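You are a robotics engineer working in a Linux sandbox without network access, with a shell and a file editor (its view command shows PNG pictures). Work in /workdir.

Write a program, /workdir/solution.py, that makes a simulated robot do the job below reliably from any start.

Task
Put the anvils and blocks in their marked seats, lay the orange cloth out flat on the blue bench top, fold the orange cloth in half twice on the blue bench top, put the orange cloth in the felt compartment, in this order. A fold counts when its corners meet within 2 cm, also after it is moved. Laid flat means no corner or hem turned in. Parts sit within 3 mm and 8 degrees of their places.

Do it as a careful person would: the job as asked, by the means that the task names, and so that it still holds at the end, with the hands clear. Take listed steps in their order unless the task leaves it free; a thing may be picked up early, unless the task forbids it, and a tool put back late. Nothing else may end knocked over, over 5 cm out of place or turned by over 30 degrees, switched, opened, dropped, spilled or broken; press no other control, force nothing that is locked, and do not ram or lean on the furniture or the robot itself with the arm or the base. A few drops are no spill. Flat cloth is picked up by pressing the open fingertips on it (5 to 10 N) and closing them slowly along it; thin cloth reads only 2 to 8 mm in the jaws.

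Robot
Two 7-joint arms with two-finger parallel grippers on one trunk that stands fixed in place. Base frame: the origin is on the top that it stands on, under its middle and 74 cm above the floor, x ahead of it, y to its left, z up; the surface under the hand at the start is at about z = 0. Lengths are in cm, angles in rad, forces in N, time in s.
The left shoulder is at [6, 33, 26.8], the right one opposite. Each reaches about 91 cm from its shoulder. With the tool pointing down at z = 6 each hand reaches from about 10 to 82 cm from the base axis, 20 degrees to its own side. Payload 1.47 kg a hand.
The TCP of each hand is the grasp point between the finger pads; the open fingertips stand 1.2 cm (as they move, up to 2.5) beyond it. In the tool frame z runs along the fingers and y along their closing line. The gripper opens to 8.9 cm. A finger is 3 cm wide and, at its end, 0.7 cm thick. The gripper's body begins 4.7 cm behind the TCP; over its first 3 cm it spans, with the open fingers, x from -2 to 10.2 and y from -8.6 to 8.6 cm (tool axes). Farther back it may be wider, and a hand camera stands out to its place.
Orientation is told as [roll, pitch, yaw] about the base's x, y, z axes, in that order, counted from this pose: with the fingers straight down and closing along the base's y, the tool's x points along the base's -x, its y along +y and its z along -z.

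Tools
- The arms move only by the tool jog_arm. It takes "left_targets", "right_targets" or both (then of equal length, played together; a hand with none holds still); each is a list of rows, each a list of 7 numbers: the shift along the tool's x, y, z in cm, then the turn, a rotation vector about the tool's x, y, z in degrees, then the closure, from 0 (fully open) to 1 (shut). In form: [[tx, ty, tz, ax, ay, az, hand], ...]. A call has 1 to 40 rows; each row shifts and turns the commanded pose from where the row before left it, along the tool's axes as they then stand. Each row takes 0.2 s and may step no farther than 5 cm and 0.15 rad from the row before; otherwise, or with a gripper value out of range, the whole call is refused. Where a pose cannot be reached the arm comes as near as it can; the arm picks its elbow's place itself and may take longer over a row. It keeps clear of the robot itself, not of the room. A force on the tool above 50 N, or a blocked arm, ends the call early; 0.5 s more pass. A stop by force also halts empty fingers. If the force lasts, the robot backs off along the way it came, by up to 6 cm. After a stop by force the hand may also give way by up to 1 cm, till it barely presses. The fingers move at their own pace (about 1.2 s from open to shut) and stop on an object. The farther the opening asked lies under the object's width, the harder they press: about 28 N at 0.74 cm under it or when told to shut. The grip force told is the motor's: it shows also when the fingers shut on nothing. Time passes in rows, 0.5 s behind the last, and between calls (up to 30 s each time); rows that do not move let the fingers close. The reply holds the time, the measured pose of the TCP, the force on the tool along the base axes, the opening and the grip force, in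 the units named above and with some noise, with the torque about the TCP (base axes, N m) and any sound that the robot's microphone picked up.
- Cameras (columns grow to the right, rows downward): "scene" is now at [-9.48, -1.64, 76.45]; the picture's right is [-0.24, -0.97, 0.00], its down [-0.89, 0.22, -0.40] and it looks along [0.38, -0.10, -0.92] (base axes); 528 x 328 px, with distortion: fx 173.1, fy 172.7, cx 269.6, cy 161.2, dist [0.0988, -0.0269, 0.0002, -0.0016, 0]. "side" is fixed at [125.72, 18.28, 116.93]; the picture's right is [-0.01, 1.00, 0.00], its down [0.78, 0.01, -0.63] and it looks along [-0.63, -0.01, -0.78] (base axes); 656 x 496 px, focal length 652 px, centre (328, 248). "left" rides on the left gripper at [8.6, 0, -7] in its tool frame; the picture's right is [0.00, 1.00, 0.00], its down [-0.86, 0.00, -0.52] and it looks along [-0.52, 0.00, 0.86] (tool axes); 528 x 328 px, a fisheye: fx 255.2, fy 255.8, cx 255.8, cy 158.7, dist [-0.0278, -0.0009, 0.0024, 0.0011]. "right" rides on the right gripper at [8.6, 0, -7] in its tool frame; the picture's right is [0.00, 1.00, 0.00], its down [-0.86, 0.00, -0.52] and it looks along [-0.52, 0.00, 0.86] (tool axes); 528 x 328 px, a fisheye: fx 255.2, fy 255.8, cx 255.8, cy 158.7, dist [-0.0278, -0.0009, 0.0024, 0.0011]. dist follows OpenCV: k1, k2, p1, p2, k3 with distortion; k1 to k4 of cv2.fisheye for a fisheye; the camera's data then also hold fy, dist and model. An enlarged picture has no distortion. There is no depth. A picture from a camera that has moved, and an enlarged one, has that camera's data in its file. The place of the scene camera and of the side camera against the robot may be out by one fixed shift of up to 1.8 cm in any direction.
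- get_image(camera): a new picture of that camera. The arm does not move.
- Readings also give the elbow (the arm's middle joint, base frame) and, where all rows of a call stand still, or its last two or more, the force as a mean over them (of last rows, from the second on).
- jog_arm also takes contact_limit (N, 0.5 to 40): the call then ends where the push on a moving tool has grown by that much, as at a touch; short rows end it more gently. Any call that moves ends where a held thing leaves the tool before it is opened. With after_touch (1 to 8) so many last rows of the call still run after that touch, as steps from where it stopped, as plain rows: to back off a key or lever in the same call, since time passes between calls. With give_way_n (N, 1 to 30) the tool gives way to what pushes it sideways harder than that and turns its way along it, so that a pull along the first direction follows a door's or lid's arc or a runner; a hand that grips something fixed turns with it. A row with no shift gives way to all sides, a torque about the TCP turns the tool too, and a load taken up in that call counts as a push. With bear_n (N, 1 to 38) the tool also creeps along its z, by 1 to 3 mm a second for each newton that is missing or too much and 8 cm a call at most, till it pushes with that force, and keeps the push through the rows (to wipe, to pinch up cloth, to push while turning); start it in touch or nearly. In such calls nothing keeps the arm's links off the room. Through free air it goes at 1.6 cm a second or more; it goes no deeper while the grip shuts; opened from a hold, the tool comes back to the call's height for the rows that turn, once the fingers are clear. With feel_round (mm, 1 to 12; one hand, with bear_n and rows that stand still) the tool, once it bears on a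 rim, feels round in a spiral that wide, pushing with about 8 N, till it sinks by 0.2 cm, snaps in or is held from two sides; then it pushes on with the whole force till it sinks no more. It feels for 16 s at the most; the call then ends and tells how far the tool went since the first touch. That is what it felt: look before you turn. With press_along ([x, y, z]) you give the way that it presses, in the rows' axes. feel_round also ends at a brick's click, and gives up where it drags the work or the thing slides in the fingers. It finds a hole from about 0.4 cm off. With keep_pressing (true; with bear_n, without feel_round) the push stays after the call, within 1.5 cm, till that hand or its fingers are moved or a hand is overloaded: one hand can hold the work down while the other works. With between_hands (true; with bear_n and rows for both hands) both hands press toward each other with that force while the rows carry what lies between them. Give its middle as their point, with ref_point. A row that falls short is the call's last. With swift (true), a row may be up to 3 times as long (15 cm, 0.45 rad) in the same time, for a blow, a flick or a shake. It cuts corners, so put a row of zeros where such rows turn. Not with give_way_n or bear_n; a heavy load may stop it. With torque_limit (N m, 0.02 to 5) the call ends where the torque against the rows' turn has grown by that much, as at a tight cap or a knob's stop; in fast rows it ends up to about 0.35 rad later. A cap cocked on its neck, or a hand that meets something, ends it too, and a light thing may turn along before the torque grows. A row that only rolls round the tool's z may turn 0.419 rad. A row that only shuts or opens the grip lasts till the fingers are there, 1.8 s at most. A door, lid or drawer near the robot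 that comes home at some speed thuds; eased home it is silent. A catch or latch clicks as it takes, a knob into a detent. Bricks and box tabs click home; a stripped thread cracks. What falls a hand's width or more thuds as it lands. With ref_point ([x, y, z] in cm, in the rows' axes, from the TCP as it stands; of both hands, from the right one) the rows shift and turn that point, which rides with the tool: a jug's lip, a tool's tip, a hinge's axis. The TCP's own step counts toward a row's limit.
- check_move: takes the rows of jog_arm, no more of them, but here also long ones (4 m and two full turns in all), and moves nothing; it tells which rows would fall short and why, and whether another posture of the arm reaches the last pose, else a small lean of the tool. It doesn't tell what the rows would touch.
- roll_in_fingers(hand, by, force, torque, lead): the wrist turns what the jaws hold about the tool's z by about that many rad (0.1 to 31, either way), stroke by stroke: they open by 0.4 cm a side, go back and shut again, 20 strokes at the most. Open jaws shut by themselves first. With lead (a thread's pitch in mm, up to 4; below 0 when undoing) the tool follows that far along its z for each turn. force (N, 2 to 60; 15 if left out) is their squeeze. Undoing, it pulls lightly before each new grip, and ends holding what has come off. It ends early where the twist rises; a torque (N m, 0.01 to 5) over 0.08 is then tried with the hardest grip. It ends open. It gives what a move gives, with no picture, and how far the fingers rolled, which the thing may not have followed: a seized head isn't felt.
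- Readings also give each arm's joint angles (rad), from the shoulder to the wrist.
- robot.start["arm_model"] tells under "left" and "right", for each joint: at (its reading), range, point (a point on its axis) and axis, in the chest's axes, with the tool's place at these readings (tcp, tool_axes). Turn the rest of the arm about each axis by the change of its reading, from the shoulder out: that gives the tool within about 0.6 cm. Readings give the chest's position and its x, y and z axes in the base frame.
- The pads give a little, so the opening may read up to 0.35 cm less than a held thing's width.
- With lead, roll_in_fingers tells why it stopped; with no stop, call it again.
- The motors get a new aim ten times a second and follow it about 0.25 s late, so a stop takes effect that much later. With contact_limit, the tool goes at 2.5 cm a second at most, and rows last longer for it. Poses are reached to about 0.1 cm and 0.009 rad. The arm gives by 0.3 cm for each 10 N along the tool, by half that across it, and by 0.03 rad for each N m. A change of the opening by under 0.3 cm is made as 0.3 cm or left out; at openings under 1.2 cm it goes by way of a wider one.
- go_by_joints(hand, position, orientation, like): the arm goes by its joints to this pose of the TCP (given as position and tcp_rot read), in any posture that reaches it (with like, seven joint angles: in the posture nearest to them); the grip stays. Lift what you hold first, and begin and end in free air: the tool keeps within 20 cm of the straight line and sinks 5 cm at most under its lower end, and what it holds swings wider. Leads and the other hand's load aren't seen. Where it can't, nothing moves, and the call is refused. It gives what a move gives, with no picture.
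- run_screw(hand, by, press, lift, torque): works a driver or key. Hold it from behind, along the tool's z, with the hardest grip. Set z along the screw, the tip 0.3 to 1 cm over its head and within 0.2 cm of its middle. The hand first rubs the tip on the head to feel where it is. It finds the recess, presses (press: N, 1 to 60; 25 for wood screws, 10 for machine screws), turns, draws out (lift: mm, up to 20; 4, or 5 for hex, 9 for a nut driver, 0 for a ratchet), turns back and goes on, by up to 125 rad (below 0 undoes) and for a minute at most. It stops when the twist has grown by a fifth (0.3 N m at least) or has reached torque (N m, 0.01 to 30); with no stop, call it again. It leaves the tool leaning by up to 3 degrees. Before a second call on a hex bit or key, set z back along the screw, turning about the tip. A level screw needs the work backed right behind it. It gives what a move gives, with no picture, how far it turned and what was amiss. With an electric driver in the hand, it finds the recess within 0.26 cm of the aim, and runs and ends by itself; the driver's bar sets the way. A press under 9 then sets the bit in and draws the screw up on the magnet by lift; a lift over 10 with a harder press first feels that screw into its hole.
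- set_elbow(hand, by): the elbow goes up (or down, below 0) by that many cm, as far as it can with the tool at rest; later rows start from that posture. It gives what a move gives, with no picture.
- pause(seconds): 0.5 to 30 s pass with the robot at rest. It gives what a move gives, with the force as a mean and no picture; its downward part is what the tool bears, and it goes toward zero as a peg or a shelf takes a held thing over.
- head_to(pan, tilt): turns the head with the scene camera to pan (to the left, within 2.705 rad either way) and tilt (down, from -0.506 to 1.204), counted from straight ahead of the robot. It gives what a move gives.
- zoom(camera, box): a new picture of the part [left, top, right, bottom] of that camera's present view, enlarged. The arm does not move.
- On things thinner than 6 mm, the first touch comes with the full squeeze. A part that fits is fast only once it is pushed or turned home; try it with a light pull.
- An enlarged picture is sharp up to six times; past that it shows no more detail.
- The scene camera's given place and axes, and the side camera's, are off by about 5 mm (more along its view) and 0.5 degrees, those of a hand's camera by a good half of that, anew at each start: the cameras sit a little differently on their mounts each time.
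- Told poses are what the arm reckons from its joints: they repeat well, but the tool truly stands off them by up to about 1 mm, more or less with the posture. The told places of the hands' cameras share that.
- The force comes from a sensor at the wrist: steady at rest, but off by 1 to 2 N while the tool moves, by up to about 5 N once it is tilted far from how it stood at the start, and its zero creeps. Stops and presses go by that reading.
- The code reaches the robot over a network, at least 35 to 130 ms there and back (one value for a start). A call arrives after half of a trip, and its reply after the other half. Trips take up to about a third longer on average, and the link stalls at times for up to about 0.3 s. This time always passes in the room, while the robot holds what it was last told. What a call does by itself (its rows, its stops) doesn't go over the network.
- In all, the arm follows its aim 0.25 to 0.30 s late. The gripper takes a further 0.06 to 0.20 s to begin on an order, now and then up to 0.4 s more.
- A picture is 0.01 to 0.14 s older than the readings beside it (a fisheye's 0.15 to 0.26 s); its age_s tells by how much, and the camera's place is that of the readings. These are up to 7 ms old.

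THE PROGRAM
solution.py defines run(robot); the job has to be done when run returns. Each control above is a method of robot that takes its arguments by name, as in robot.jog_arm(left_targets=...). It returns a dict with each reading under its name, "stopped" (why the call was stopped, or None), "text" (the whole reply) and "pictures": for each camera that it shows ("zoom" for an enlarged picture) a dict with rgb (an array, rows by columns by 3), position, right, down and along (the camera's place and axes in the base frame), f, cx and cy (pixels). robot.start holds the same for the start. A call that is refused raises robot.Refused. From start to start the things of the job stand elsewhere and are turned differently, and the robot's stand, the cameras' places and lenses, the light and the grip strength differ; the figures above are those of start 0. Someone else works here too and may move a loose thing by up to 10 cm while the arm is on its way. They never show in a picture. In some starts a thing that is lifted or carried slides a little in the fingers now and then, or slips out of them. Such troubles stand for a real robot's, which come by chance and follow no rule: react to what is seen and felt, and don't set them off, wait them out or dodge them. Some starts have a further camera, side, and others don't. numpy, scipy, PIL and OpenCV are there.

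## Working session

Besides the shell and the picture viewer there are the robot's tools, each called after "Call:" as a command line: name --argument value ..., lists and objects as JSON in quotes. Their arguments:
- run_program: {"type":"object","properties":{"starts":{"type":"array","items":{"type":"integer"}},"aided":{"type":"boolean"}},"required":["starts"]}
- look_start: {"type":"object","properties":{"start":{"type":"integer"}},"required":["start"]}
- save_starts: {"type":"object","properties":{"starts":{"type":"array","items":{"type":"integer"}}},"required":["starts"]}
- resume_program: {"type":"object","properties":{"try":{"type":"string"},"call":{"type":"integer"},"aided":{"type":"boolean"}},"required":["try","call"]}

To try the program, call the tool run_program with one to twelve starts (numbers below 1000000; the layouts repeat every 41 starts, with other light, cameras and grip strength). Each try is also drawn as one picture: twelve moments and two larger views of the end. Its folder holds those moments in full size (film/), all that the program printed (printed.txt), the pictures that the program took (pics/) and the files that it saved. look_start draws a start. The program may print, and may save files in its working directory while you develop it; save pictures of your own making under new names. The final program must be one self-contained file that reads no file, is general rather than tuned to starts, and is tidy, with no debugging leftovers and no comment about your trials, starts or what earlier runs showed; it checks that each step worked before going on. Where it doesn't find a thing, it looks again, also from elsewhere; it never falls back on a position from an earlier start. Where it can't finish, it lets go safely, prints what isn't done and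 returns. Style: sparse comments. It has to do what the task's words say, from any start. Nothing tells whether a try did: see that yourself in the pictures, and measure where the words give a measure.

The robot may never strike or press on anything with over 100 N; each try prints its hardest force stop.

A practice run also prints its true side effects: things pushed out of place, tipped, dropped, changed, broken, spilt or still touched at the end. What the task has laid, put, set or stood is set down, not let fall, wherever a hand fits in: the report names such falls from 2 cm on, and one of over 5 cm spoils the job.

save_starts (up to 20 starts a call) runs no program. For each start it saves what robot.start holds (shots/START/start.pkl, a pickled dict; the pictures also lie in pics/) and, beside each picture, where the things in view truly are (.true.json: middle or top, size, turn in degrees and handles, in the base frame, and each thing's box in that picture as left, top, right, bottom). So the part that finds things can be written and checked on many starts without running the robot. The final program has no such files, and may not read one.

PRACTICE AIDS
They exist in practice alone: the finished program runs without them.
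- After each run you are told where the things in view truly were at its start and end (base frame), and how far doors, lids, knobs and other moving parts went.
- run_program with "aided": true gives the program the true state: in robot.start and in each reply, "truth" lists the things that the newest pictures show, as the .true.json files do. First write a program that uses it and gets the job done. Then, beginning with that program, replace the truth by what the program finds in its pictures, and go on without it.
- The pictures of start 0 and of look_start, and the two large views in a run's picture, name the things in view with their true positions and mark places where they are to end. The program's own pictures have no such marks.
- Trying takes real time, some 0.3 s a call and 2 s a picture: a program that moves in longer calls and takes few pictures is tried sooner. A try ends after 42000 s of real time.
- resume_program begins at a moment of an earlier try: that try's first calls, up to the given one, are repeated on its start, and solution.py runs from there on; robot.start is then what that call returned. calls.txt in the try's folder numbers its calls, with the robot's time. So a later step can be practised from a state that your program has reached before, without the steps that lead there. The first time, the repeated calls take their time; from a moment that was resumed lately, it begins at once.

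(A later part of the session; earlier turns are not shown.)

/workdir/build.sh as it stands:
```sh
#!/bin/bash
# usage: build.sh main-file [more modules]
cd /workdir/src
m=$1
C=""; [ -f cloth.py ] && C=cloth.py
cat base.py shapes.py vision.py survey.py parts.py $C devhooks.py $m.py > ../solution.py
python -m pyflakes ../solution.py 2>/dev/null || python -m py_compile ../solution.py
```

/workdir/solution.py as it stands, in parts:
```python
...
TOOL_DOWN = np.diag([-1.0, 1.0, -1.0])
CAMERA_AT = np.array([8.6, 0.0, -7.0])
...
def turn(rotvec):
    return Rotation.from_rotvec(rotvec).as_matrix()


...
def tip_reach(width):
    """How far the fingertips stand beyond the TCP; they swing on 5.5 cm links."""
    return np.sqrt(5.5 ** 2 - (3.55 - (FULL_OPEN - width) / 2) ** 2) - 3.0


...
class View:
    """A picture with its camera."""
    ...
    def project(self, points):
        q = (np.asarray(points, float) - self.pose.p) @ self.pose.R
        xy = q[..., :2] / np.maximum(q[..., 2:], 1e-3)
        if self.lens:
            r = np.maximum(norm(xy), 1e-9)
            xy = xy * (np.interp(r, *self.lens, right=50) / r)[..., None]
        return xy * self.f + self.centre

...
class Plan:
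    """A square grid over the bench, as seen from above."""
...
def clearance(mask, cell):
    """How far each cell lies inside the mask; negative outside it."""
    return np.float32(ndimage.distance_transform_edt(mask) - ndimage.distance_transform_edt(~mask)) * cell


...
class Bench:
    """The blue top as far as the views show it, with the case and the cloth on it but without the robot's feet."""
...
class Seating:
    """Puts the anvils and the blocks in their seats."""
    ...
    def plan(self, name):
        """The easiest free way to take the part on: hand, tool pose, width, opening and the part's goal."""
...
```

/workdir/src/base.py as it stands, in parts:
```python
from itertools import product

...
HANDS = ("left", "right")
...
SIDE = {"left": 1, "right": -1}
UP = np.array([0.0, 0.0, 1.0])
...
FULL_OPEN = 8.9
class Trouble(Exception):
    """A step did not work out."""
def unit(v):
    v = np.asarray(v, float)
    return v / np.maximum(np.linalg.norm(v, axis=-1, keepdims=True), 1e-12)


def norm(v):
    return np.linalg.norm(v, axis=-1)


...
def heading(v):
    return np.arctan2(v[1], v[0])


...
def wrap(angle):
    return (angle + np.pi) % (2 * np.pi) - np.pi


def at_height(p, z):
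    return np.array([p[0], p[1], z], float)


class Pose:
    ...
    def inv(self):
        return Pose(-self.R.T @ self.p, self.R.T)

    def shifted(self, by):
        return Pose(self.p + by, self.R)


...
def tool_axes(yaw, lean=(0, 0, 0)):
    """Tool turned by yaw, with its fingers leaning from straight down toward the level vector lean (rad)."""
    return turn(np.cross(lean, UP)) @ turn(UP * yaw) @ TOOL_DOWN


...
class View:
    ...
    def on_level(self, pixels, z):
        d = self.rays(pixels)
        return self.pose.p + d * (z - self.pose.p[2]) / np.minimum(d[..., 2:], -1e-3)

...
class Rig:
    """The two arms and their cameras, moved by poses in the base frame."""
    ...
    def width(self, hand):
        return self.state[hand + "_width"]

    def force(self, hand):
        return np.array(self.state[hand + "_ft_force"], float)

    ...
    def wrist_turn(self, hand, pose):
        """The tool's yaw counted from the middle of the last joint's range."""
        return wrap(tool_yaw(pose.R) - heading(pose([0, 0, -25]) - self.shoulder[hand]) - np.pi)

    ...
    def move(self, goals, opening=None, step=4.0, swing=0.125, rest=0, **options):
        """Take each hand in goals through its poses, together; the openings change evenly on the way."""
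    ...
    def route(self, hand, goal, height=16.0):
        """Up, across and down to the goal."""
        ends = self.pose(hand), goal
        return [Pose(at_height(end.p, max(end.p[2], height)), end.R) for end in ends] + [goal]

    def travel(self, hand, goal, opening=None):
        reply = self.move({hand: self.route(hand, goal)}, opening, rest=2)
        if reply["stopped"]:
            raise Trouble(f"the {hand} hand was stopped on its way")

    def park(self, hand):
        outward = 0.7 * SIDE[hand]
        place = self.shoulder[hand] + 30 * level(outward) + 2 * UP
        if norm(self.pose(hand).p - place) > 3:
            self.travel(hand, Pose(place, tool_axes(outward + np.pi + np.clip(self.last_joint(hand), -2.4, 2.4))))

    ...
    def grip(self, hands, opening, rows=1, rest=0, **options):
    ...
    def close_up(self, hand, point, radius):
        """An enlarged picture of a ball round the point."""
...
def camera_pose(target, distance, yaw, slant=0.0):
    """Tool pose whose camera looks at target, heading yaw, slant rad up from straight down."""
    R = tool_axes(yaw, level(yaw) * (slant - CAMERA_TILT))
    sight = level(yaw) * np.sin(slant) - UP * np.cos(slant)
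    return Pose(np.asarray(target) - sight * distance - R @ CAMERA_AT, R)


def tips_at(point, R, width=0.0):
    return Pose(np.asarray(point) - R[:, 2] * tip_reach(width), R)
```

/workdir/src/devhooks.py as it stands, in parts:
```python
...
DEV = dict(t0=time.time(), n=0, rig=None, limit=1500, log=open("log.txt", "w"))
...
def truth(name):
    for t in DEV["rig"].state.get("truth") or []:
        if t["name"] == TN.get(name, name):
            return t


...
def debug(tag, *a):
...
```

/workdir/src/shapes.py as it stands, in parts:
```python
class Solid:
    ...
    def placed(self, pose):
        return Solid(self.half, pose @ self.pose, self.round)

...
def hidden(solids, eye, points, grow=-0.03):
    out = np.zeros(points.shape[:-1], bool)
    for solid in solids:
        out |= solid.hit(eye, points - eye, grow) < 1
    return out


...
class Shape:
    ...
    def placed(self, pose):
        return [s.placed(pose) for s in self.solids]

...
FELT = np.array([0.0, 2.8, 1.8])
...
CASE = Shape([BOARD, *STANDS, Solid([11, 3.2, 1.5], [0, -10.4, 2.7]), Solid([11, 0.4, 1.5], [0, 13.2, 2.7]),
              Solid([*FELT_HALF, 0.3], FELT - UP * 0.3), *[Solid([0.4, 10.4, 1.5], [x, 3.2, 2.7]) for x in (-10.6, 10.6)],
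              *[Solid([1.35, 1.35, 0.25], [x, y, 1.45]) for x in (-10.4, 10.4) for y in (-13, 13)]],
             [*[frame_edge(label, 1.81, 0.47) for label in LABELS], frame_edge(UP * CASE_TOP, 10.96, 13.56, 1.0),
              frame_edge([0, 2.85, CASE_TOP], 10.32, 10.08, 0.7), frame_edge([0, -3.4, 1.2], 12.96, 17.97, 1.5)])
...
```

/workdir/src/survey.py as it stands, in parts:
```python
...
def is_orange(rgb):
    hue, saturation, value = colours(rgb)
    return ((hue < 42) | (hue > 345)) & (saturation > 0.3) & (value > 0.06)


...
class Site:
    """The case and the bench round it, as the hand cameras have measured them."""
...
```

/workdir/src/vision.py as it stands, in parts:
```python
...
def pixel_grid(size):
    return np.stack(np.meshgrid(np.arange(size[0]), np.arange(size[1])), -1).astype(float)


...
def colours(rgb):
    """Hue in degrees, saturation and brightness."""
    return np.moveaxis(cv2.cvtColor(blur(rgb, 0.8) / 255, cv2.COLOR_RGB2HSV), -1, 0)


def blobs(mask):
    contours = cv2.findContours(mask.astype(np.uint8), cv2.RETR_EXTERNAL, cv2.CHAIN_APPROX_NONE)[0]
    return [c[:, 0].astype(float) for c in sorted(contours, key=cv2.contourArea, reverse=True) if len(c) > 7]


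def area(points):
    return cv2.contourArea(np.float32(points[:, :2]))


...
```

View /workdir/pics/m.png

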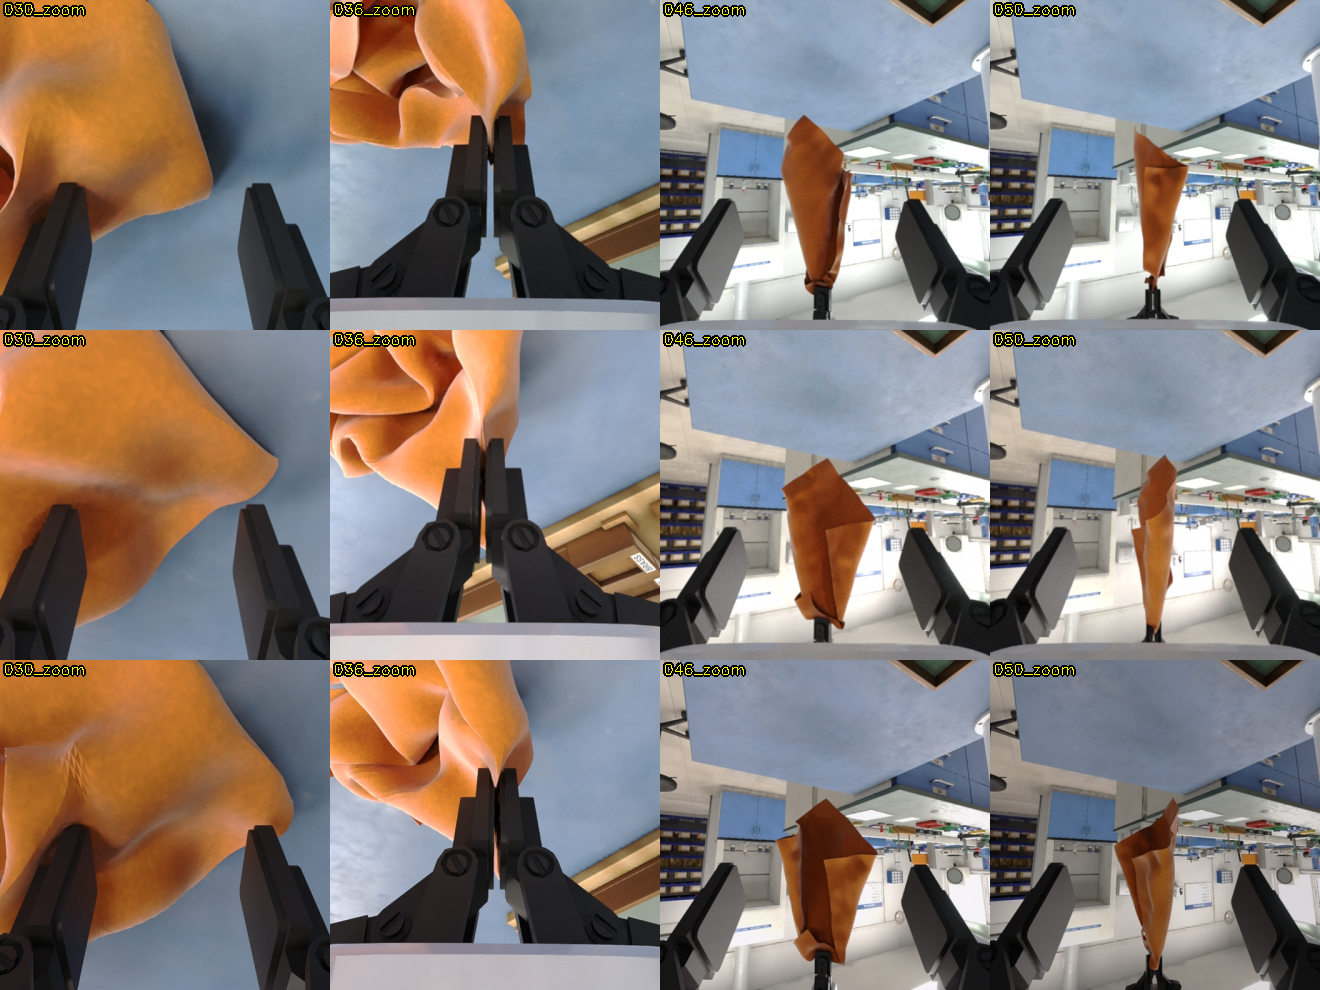

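```bash
cd /workdir; cat > src/cloth.py <<'E'


CLOTH_SIDE = 28.0
V = dict(gape=4.0, inset=0.7, release="up", press=7.0, rows=8)


def cloth_mask(view, site):
    """The cloth's pixels; against the wood of the case only its strong colour tells it apart."""
    hue, saturation, _ = colours(view.rgb)
    ground = view.on_level(pixel_grid(view.size)[::2, ::2], 0)
    wood = hidden(CASE.placed(site.case), view.pose.p, ground, 0.6).repeat(2, 0).repeat(2, 1)
    near = (site.bench.depth(ground) > -60).repeat(2, 0).repeat(2, 1)
    strong = ndimage.binary_opening((saturation > 0.7) & (hue < 38), iterations=5)
    return ndimage.binary_opening(is_orange(view.rgb) & near & (strong | ~wood), iterations=2)


class Outline:
    """The cloth's outline on the bench, anticlockwise in even steps."""

    STEP = 0.25

    def __init__(self, points):
        if cv2.contourArea(np.float32(points[:, :2]), True) < 0:
            points = points[::-1]
        points = ndimage.gaussian_filter1d(points, 1.5, 0, mode="wrap")
        way = np.cumsum(norm(points - np.roll(points, 1, 0)))
        marks = np.arange(0, way[-1], self.STEP)
        self.points = np.array([np.interp(marks, way, c, period=way[-1]) for c in points.T]).T
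        self.area, self.middle = area(self.points), self.points.mean(0)
        self.marks = self.find_corners()

    def find_corners(self):
        ahead, behind = np.roll(self.points, -8, 0) - self.points, self.points - np.roll(self.points, 8, 0)
        bend = wrap(heading(ahead.T) - heading(behind.T))
        return np.flatnonzero((bend == ndimage.maximum_filter1d(bend, 21, mode="wrap")) & (bend > 0.45))

    def stretch(self, first, last):
        return self.points[np.arange(first, first + (last - first) % len(self.points) + 1) % len(self.points)]

    def corner(self, mark):
        """The corner's place, the directions of the edges that leave it ahead and behind, and its angle."""
        near = self.points[(mark + np.array([3, 20, -3, -20])) % len(self.points)]
        ahead, behind = unit(near[1] - near[0]), unit(near[3] - near[2])
        return self.points[mark], ahead, behind, (heading(behind) - heading(ahead)) % (2 * np.pi)

    def quadrangle(self):
        """The four corners that span the most of the outline, and how far the outline strays from their sides."""
        if len(self.marks) < 4:
            return None, np.inf
        marks = max(combinations(self.marks, 4), key=lambda four: area(self.points[list(four)]))
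        return self.points[list(marks)], max(self.waviness(marks[i - 1], marks[i]) for i in range(4))

    def waviness(self, first, last):
        edge = self.stretch(first, last)
        return np.abs(np.cross(edge - edge[0], unit(edge[-1] - edge[0]))[:, 2]).max()


class Folding:
    """Spreads the cloth, folds it twice and lays it on the felt."""

    def __init__(self, site):
        self.site, self.rig = site, site.rig
        self.along, self.across = site.case.R[:, 0], site.case.R[:, 1]
        near = np.clip(site.case.inv()(self.rig.shoulder["right"])[0] + 57, 19, 25)
        self.middle = site.case([near + CLOTH_SIDE / 2, 3, 0])
        self.yaw = heading(-self.along)

    def tool(self, hand, tips, yaw, width=0.0, lean=(0, 0, 0)):
        """The tool's pose for a place of its fingertips; far from the shoulder it leans outward."""
        out = at_height(tips - self.rig.shoulder[hand], 0)
        excess = norm(out - 25 * np.asarray(lean)) - np.interp(tips[2], [5, 15, 30, 45], [70, 68, 60, 46])
        return tips_at(tips, tool_axes(yaw, lean + unit(out) * np.clip(excess / 25, 0, 0.6)), width)

    def stand_by(self):
        return self.tool("right", at_height(self.middle - 36 * self.along - 8 * self.across, 20), self.yaw)

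    def look(self, middle, radius=26):
        rig = self.rig
        yaw = heading(self.across)
        pose = camera_pose(at_height(middle, 0) - 12 * self.across, 47, yaw, -0.1)
        rig.move({"left": rig.route("left", pose, 12), "right": rig.route("right", self.stand_by(), 12)}, FULL_OPEN, step=4.8, swing=0.14, rest=1)
        view = rig.close_up("left", at_height(middle, 0), radius)
        found = blobs(cloth_mask(view, self.site))
        if not found:
            raise Trouble("the cloth was not found")
        outline = Outline(view.on_level(found[0], 0.2) * [1, 1, 0])
        debug("look", dict(keep=1, view=view, outline=outline.points, case=self.site.case), outline.area, outline.quadrangle()[1], cloth_truth(self))
        return outline

    def pinch(self, spots):
        """Each hand pinches the cloth at an edge point, closing along the inward direction given with it."""
        rig, gape = self.rig, V["gape"]
        middles, yaws = {}, {}
        for hand, (edge, inward, yaw) in spots.items():
            middles[hand], yaws[hand] = edge + inward * (V["inset"] + gape / 2), yaw

        def poses(z, width=gape):
            return {h: self.tool(h, middles[h] + UP * z + spots[h][1] * (gape - width) / 2, yaws[h], width) for h in spots}

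        rig.move({h: rig.route(h, pose, 12) for h, pose in poses(2.0).items()}, gape, step=4.8, swing=0.14)
        rig.move(poses(-0.05), step=0.6, rest=2)
        depth = {h: -0.05 - 0.03 * (V["press"] - rig.force(h)[2]) for h in spots}
        debug("pressed", {h: rig.force(h) for h in spots})
        widths = np.linspace(gape, 0, V["rows"] + 1)[1:]
        rig.move({h: poses(depth[h])[h] for h in spots})
        rig.move({h: [poses(depth[h], w)[h] for w in widths] for h in spots}, 0.0, rest=3)
        debug("pinched", {h: (rig.force(h), rig.width(h)) for h in spots})
        rig.move(poses(2.0, 0), step=1.0)
        for h in spots:
            debug("held", dict(keep=1, view=rig.close_up(h, rig.pose(h)([0, 0, 3]), 7.5)), rig.width(h), cloth_truth(self))
        return {h: spots[h][0] + spots[h][1] * (V["inset"] + gape) for h in spots}

    def carry(self, paths, step=3.0):
        reply = self.rig.move(paths, step=step, swing=0.14)
        debug("carried", {h: self.rig.width(h) for h in paths})
        if reply["stopped"] or min(self.rig.width(h) for h in paths) < 0.05:
            raise Trouble("the cloth is not in the fingers")

    def landing(self, hand, tips, yaw, forward):
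        if V["release"] == "lean":
            return self.tool(hand, tips + UP * 1.5 - forward * 0.4, yaw, lean=-0.6 * forward)
        return self.tool(hand, tips + UP * 0.8 - forward * 0.2, yaw)

    def release(self, hands, forward):
        rig = self.rig
        for h in hands:
            debug("held", dict(keep=1, view=rig.close_up(h, rig.pose(h)([0, 0, 3]), 7.5)), rig.width(h), cloth_truth(self))
        opening, way = {"up": (7.0, [(0, 5)]), "lean": (2.5, [(4, 1), (6, 5)]), "brush": (4.0, [(6, 0.5), (7, 5)])}[V["release"]]
        rig.grip(hands, opening, rows=3, rest=1)
        for h in hands[:1]:
            debug("held", dict(keep=1, view=rig.close_up(h, rig.pose(h)([0, 0, 3]), 7.5)), rig.width(h), cloth_truth(self))
        rig.move({h: [rig.pose(h).shifted(forward * a + UP * z) for a, z in way] for h in hands}, step=1.8)

    def easy_yaw(self, hand, point, closing):
        yaws = heading(closing) + np.array([-0.5, 0.5]) * np.pi
        return min(yaws, key=lambda yaw: abs(self.rig.wrist_turn(hand, Pose(point, tool_axes(yaw)))))

    def draw_out(self, outline):
        """Hang the cloth from one corner and lay it down along the bench, the opposite corner trailing."""
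        corners = [outline.corner(m) for m in outline.marks]
        corners = [c for c in corners if norm((c[0] - self.rig.shoulder["left"])[:2]) < 72]
        point, ahead, behind, angle = max(corners, key=lambda c: 0.1 * norm(c[0] - outline.middle) - abs(c[3] - np.pi / 2))
        inward = unit(ahead + behind)
        yaw = self.easy_yaw("left", point, inward)
        debug("draw out", self.site.case.inv()(point), np.degrees(angle))
        mouth = self.pinch({"left": (point, inward, yaw)})["left"]
        start = self.middle - self.along * (CLOTH_SIDE / 2 + 1)
        length = CLOTH_SIDE * np.sqrt(2) - V["inset"] - V["gape"]
        turned = min(heading(self.across) + np.array([0, np.pi]), key=lambda y: abs(wrap(y - heading(start + 18 * self.along - self.rig.shoulder["left"]) - np.pi)))
        self.carry({"left": [self.tool("left", mouth + UP * 15, yaw), self.tool("left", start + UP * (length + 5), turned)]}, 4.0)
        end = start + self.along * (length + 2)
        self.carry({"left": [self.tool("left", end + UP * 4 - 3 * self.along, turned), self.landing("left", end, turned, self.along)]})
        self.release(["left"], self.along)
        return start

    def hem_spots(self, right, left, inward):
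        along = unit(left - right)
        return {"right": (right + 1.7 * along, inward, heading(-along)), "left": (left - 1.7 * along, inward, heading(-along))}

    def best_hem(self, outline, trailing):
        best = None
        for a, b in product(outline.marks, repeat=2):
            first, last = outline.corner(a), outline.corner(b)
            length = norm(last[0] - first[0])
            if not 17 < length < CLOTH_SIDE + 2.5 or len(outline.stretch(a, b)) * outline.STEP > 1.25 * length:
                continue
            right, left = sorted((first[0], last[0]), key=lambda p: norm(p - self.rig.shoulder["right"]) - 0.3 * norm(p - self.rig.shoulder["left"]))
            if norm((right - self.rig.shoulder["right"])[:2]) > 68 or norm((left - self.rig.shoulder["left"])[:2]) > 71:
                continue
            merit = 0.1 * length - abs(first[3] - np.pi / 2) - abs(last[3] - np.pi / 2) - 0.3 * outline.waviness(a, b)
            merit -= 0.08 * norm((right + left) / 2 - trailing)
            if best is None or merit > best[0]:
                best = merit, right, left, np.cross(UP, unit(last[0] - first[0]))
        return best and best[1:]

    def spread_by(self, right, left, inward):
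        """Lift the cloth by both ends of a hem and lay it down across the bench."""
        debug("spread", self.site.case.inv()([right, left]), norm(left - right))
        spots = self.hem_spots(right, left, inward)
        mouths = self.pinch(spots)
        forward = self.across * np.sign(np.cross(left - right, inward)[2])
        half = norm(mouths["left"] - mouths["right"]) / 2
        drop = CLOTH_SIDE - V["inset"] - V["gape"]
        starts = {h: self.middle + SIDE[h] * half * self.along - forward * (CLOTH_SIDE / 2 + 4) for h in HANDS}
        self.carry({h: [self.tool(h, mouths[h] + UP * 14 + 4 * inward, spots[h][2]), self.tool(h, starts[h] + UP * (drop + 5), self.yaw)] for h in HANDS}, 4.0)
        ends = {h: starts[h] + forward * (drop + 4) for h in HANDS}
        self.carry({h: [self.tool(h, ends[h] + UP * 3.5 - 4 * forward, self.yaw), self.landing(h, ends[h], self.yaw, forward)] for h in HANDS})
        self.release(HANDS, forward)
        return self.middle - forward * CLOTH_SIDE / 2

    def spread(self):
        outline, trailing = self.look(self.middle + 6 * self.along - 7 * self.across), None
        for _ in range(6):
            corners, stray = outline.quadrangle()
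            if stray < 1.5 and outline.area > 0.9 * CLOTH_SIDE ** 2 and np.sort(norm((corners - self.rig.shoulder["right"])[:, :2]))[1] < 68:
                return corners
            hem = trailing is not None and self.best_hem(outline, trailing)
            try:
                trailing = self.spread_by(*hem) if hem else self.draw_out(outline)
            except Trouble as trouble:
                debug("TROUBLE", str(trouble))
                self.rig.grip(HANDS, 5.0)
            outline = self.look(self.middle + (0 if hem else 5) * self.along)
        raise Trouble("the cloth does not lie flat")

    def fold_over(self, spots, targets, layers):
        mouths = self.pinch(spots)
        paths = {}
        for h, (edge, inward, yaw) in spots.items():
            forward = unit(targets[h] - edge)
            end = targets[h] - forward * (V["inset"] + V["gape"]) + UP * 0.2 * layers
            rise = 0.42 * norm(end - mouths[h])
            paths[h] = [self.tool(h, mouths[h] + (end - mouths[h]) * s + UP * rise * z, yaw) for s, z in ((0.38, 1), (0.6, 1))]
            paths[h].append(self.landing(h, end, yaw, forward))
        self.carry(paths, 2.0)
        self.release(list(spots), forward)

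    def fold(self, corners):
        near_a, near_b, far_a, far_b = sorted(corners, key=lambda p: ((p - corners.mean(0)) @ self.along > 0, p @ self.across))
        spots = self.hem_spots(near_a, far_a, np.cross(UP, unit(far_a - near_a)))
        targets = self.hem_spots(near_b, far_b, None)
        self.fold_over(spots, {h: targets[h][0] for h in HANDS}, 1)
        corners, stray = self.look(corners.mean(0) + 7 * self.across, 20).quadrangle()
        near_a, near_b, far_a, far_b = sorted(corners, key=lambda p: ((p - corners.mean(0)) @ self.along > 0, p @ self.across))
        inward = unit(near_b - far_b)
        edge, target = far_b + unit(far_a - far_b) * 6, near_b + unit(near_a - near_b) * 6
        self.fold_over({"left": (edge, inward, self.easy_yaw("left", corners.mean(0), inward))}, {"left": target}, 2)
        return self.look(corners.mean(0) - 7 * self.along, 15).quadrangle()[0]

    def stow(self, corners):
        near_a, near_b, far_a, far_b = sorted(corners, key=lambda p: ((p - corners.mean(0)) @ self.along > 0, p @ self.across))
        inward = np.cross(unit(near_b - near_a), UP)
        edge = near_b + unit(near_a - near_b) * 5.5
        yaw = self.easy_yaw("left", edge, inward)
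        mouth = self.pinch({"left": (edge, inward, yaw)})["left"]
        felt, forward = self.site.case(FELT), -self.along
        turned = self.easy_yaw("left", felt, forward)
        drop = CLOTH_SIDE / 2 - V["inset"] - V["gape"]
        start = felt - forward * 7
        self.carry({"left": [self.tool("left", mouth + 6 * inward + UP * (drop + 2), yaw), self.tool("left", mouth + 4 * inward + UP * (drop + 9), turned),
                             self.tool("left", start + UP * (drop + 7), turned)]})
        self.carry({"left": [self.tool("left", start + UP * (drop + 1.5), turned), self.landing("left", start + forward * drop + UP * 0.5, turned, forward)]}, 2.0)
        self.release(["left"], forward)
        self.rig.park("right")
        self.rig.travel("left", camera_pose(felt - 6 * self.across, 35, heading(self.across), 0), FULL_OPEN)
        debug("look", dict(keep=1, view=self.rig.close_up("left", felt, 14), outline=None, case=self.site.case), cloth_truth(self))

    def run(self):
        self.stow(self.fold(self.spread()))
E
sed -i 's/^from itertools import product/from itertools import combinations, product/' src/base.py
python - <<'E'
import json,glob
tab={}
for s in range(30):
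    import pickle
    st=pickle.load(open(f'/workdir/shots/{s}/start.pkl','rb'))
    tab[s]=tuple(round(float(x),2) for x in st['left_position']+st['right_position'])
print(len(set(tab.values())), tab[0],tab[1],tab[2])
import numpy as np
tab={s:round(float(pickle.load(open(f'/workdir/shots/{s}/start.pkl','rb'))['pictures']['scene']['f'])+float(pickle.load(open(f'/workdir/shots/{s}/start.pkl','rb'))['pictures']['left']['cx'])*1000,1) for s in range(30)}
print(len(set(tab.values())))
open('/workdir/src/devhooks.py','a').write('''

def start_number(robot):
    p = robot.start["pictures"]
    return %r.get(round(float(p["scene"]["f"]) + 1000 * float(p["left"]["cx"]), 1), -1)


def cloth_truth(job):
    t = truth("orange cloth")
    return t and (np.round(job.site.case.inv()(t["own_corners"]), 1).tolist(), t["top_z"], t.get("lies_open"))
''' % {v:k for k,v in tab.items()})
E
cat > src/run_cloth.py <<'E'


def run(robot):
    rig = DEV["rig"] = Rig(robot)
    DEV["limit"] = 3300
    n = start_number(robot)
    V["gape"], V["inset"] = [(4.0, 0.7), (3.0, 0.7), (4.0, -0.3), (2.2, 0.5)][n % 4]
    V["release"] = ["up", "lean", "brush"][n % 3]
    debug("variant", n, V)
    try:
        Folding(Site(rig)).run()
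    except (Exception, OutOfTime):
        debug("CRASH", traceback.format_exc()[-500:])
        print("crash")
E
./build.sh run_cloth
```

```text
30 (36.88, 27.97, 35.98, 38.39, -7.77, 29.81) (38.69, 25.4, 28.24, 38.43, -7.91, 34.04) (41.9, 19.66, 29.86, 38.19, -8.63, 30.09)
26
```

```bash
cd /workdir; python - <<'E'
import pickle,re
tab={tuple(round(float(x),1) for x in pickle.load(open(f'/workdir/shots/{s}/start.pkl','rb'))['left_position']):s for s in range(30)}
s=open('src/devhooks.py').read()
a=s.index('    p = robot.start["pictures"]'); b=s.index('def cloth_truth')
s=s[:a]+'    return %r.get(tuple(round(float(x), 1) for x in robot.start["left_position"]), -1)\n\n\n'%tab+s[b:]
open('src/devhooks.py','w').write(s)
E
./build.sh run_cloth
cat > mock.py <<'E'
"""dry run of the cloth code: kinematics only, scripted outlines"""
import os,pickle,sys
os.makedirs('/tmp/mock',exist_ok=True); os.chdir('/tmp/mock')
exec(compile(open('/workdir/solution.py').read(),'/workdir/solution.py','exec'))
CASEP=Pose([27.635,-1.495,0],turn(UP*np.pi/4))
SCRIPT=[[(28,-8),(45,-6),(48,8),(34,8)],[(18,3),(36,-14),(56,3),(36,12),(30,14)],[(19,-11),(47,-11),(47,17),(19,17)],[(19,3),(47,3),(47,17),(19,17)],[(19,3),(33,3),(33,17),(19,17)],[(-7,-4),(7,-4),(7,10),(-7,10)]]
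class Mock:
    class Refused(Exception): pass
    def __init__(s):
        s.start=pickle.load(open('/workdir/shots/%s/start.pkl'%(sys.argv[1] if len(sys.argv)>1 else 0),'rb')); s.s=dict(s.start); s.stage=0; s.closed=False; s.r=Rig(s)
    def jog_arm(s,left_targets=None,right_targets=None,**o):
        for h,rows in (('left',left_targets),('right',right_targets)):
            if rows is None: continue
            assert 1<=len(rows)<=40
            s.r.state=s.s; P=s.r.pose(h)
            for r in rows:
                assert norm(np.array(r[:3]))<=5 and norm(np.radians(r[3:6]))<=(.15 if norm(np.array(r[:5]))>1e-6 else .419) and 0<=r[6]<=1,r
                P=P@Pose(r[:3],turn(np.radians(r[3:6])))
                w=s.r.wrist_turn(h,P)
            s.s[h+'_position']=P.p.tolist(); s.s[h+'_tcp_rot']=Rotation.from_matrix(P.R@TOOL_DOWN).as_euler('xyz').tolist()
            s.s[h+'_width']=max([.2,.2,.2,.4,.8,.8][min(s.stage,5)],(1-r[6])*8.9); s.s[h+'_joint angles']=[0]*6+[w*SIDE[h]]
            s.s[h+'_ft_force']=[0,0,max(0,(tip_reach(s.s[h+'_width'])-P.p[2]+.1)/.03)]
            n=len(rows)
        c=min(s.s['left_width'],s.s['right_width'])<1
        if s.closed and not c: s.stage+=1
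        s.closed=c; s.s['time']+=n*.2+.7
        s.s.update(stopped=None,text=''); return dict(s.s)
    def check_move(s,**k): return dict(text='every row is in reach')
    def get_image(s,camera):
        s.r.state=s.s; P=s.r.pose(camera); p=dict(s.start['pictures'][camera])
        R=P.R@np.array([[0,1,0],[-.856,0,-.517],[-.517,0,.856]]).T
        p.update(position=P(CAMERA_AT),right=R[:,0],down=R[:,1],along=R[:,2]); return dict(pictures={camera:p})
    def zoom(s,camera,box):
        p=s.get_image(camera)['pictures'][camera]; k=528/(box[2]-box[0])*.9
        p.update(model=None,f=p['f']*k,fy=p['f']*k,cx=(p['cx']-(box[0]+box[2])/2)*k+264,cy=(p['cy']-(box[1]+box[3])/2)*k+264,rgb=np.full((528,528,3),(90,120,170),np.uint8))
        q=View(p).project(CASEP([(u,v,0) for u,v in SCRIPT[min(s.stage,5)]]))
        cv2.fillPoly(p['rgb'],[np.clip(q,-5e3,5e3).astype(np.int32)],(220,130,30)); return dict(pictures=dict(zoom=p))
def fake_site(self,rig):
    self.rig=rig; self.case=CASEP; self.views=[]; b=self.bench=Bench.__new__(Bench); b.plan=Plan(CASEP.p,85,.5)
    q=CASEP.inv()(b.plan.points); b.map=clearance((abs(q[...,0]-15.1)<60)&(abs(q[...,1]-9.1)<35.5),.5)
Site.__init__=fake_site
Seating.__init__=lambda *a:None; Seating.run=lambda *a:None
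run(Mock())
print(*[l[:600] for l in open('log.txt') if ' jog:' not in l and 'held' not in l and 'ed: {' not in l][-25:],sep='')
E
OMP_NUM_THREADS=1 python mock.py 1
```

```text
[0 0] variant: 1 {'gape': 3.0, 'inset': 0.7, 'release': 'lean', 'press': 7.0, 'rows': 8}
[5 0] look: #1 225.74 0.19 None
[5 0] draw out: [47.91  7.73  0.  ] 77.65
[30 1] look: #5 534.06 0.55 None
[30 1] spread: [[ 18.3    2.85   0.  ] |  [ 35.99 -13.85   0.  ]] 24.33
[54 1] look: #11 778.35 0.17 None
[76 1] look: #17 387.39 0.17 None
[96 1] look: #21 194.02 0.19 None
[123 1] look: #25 None
```

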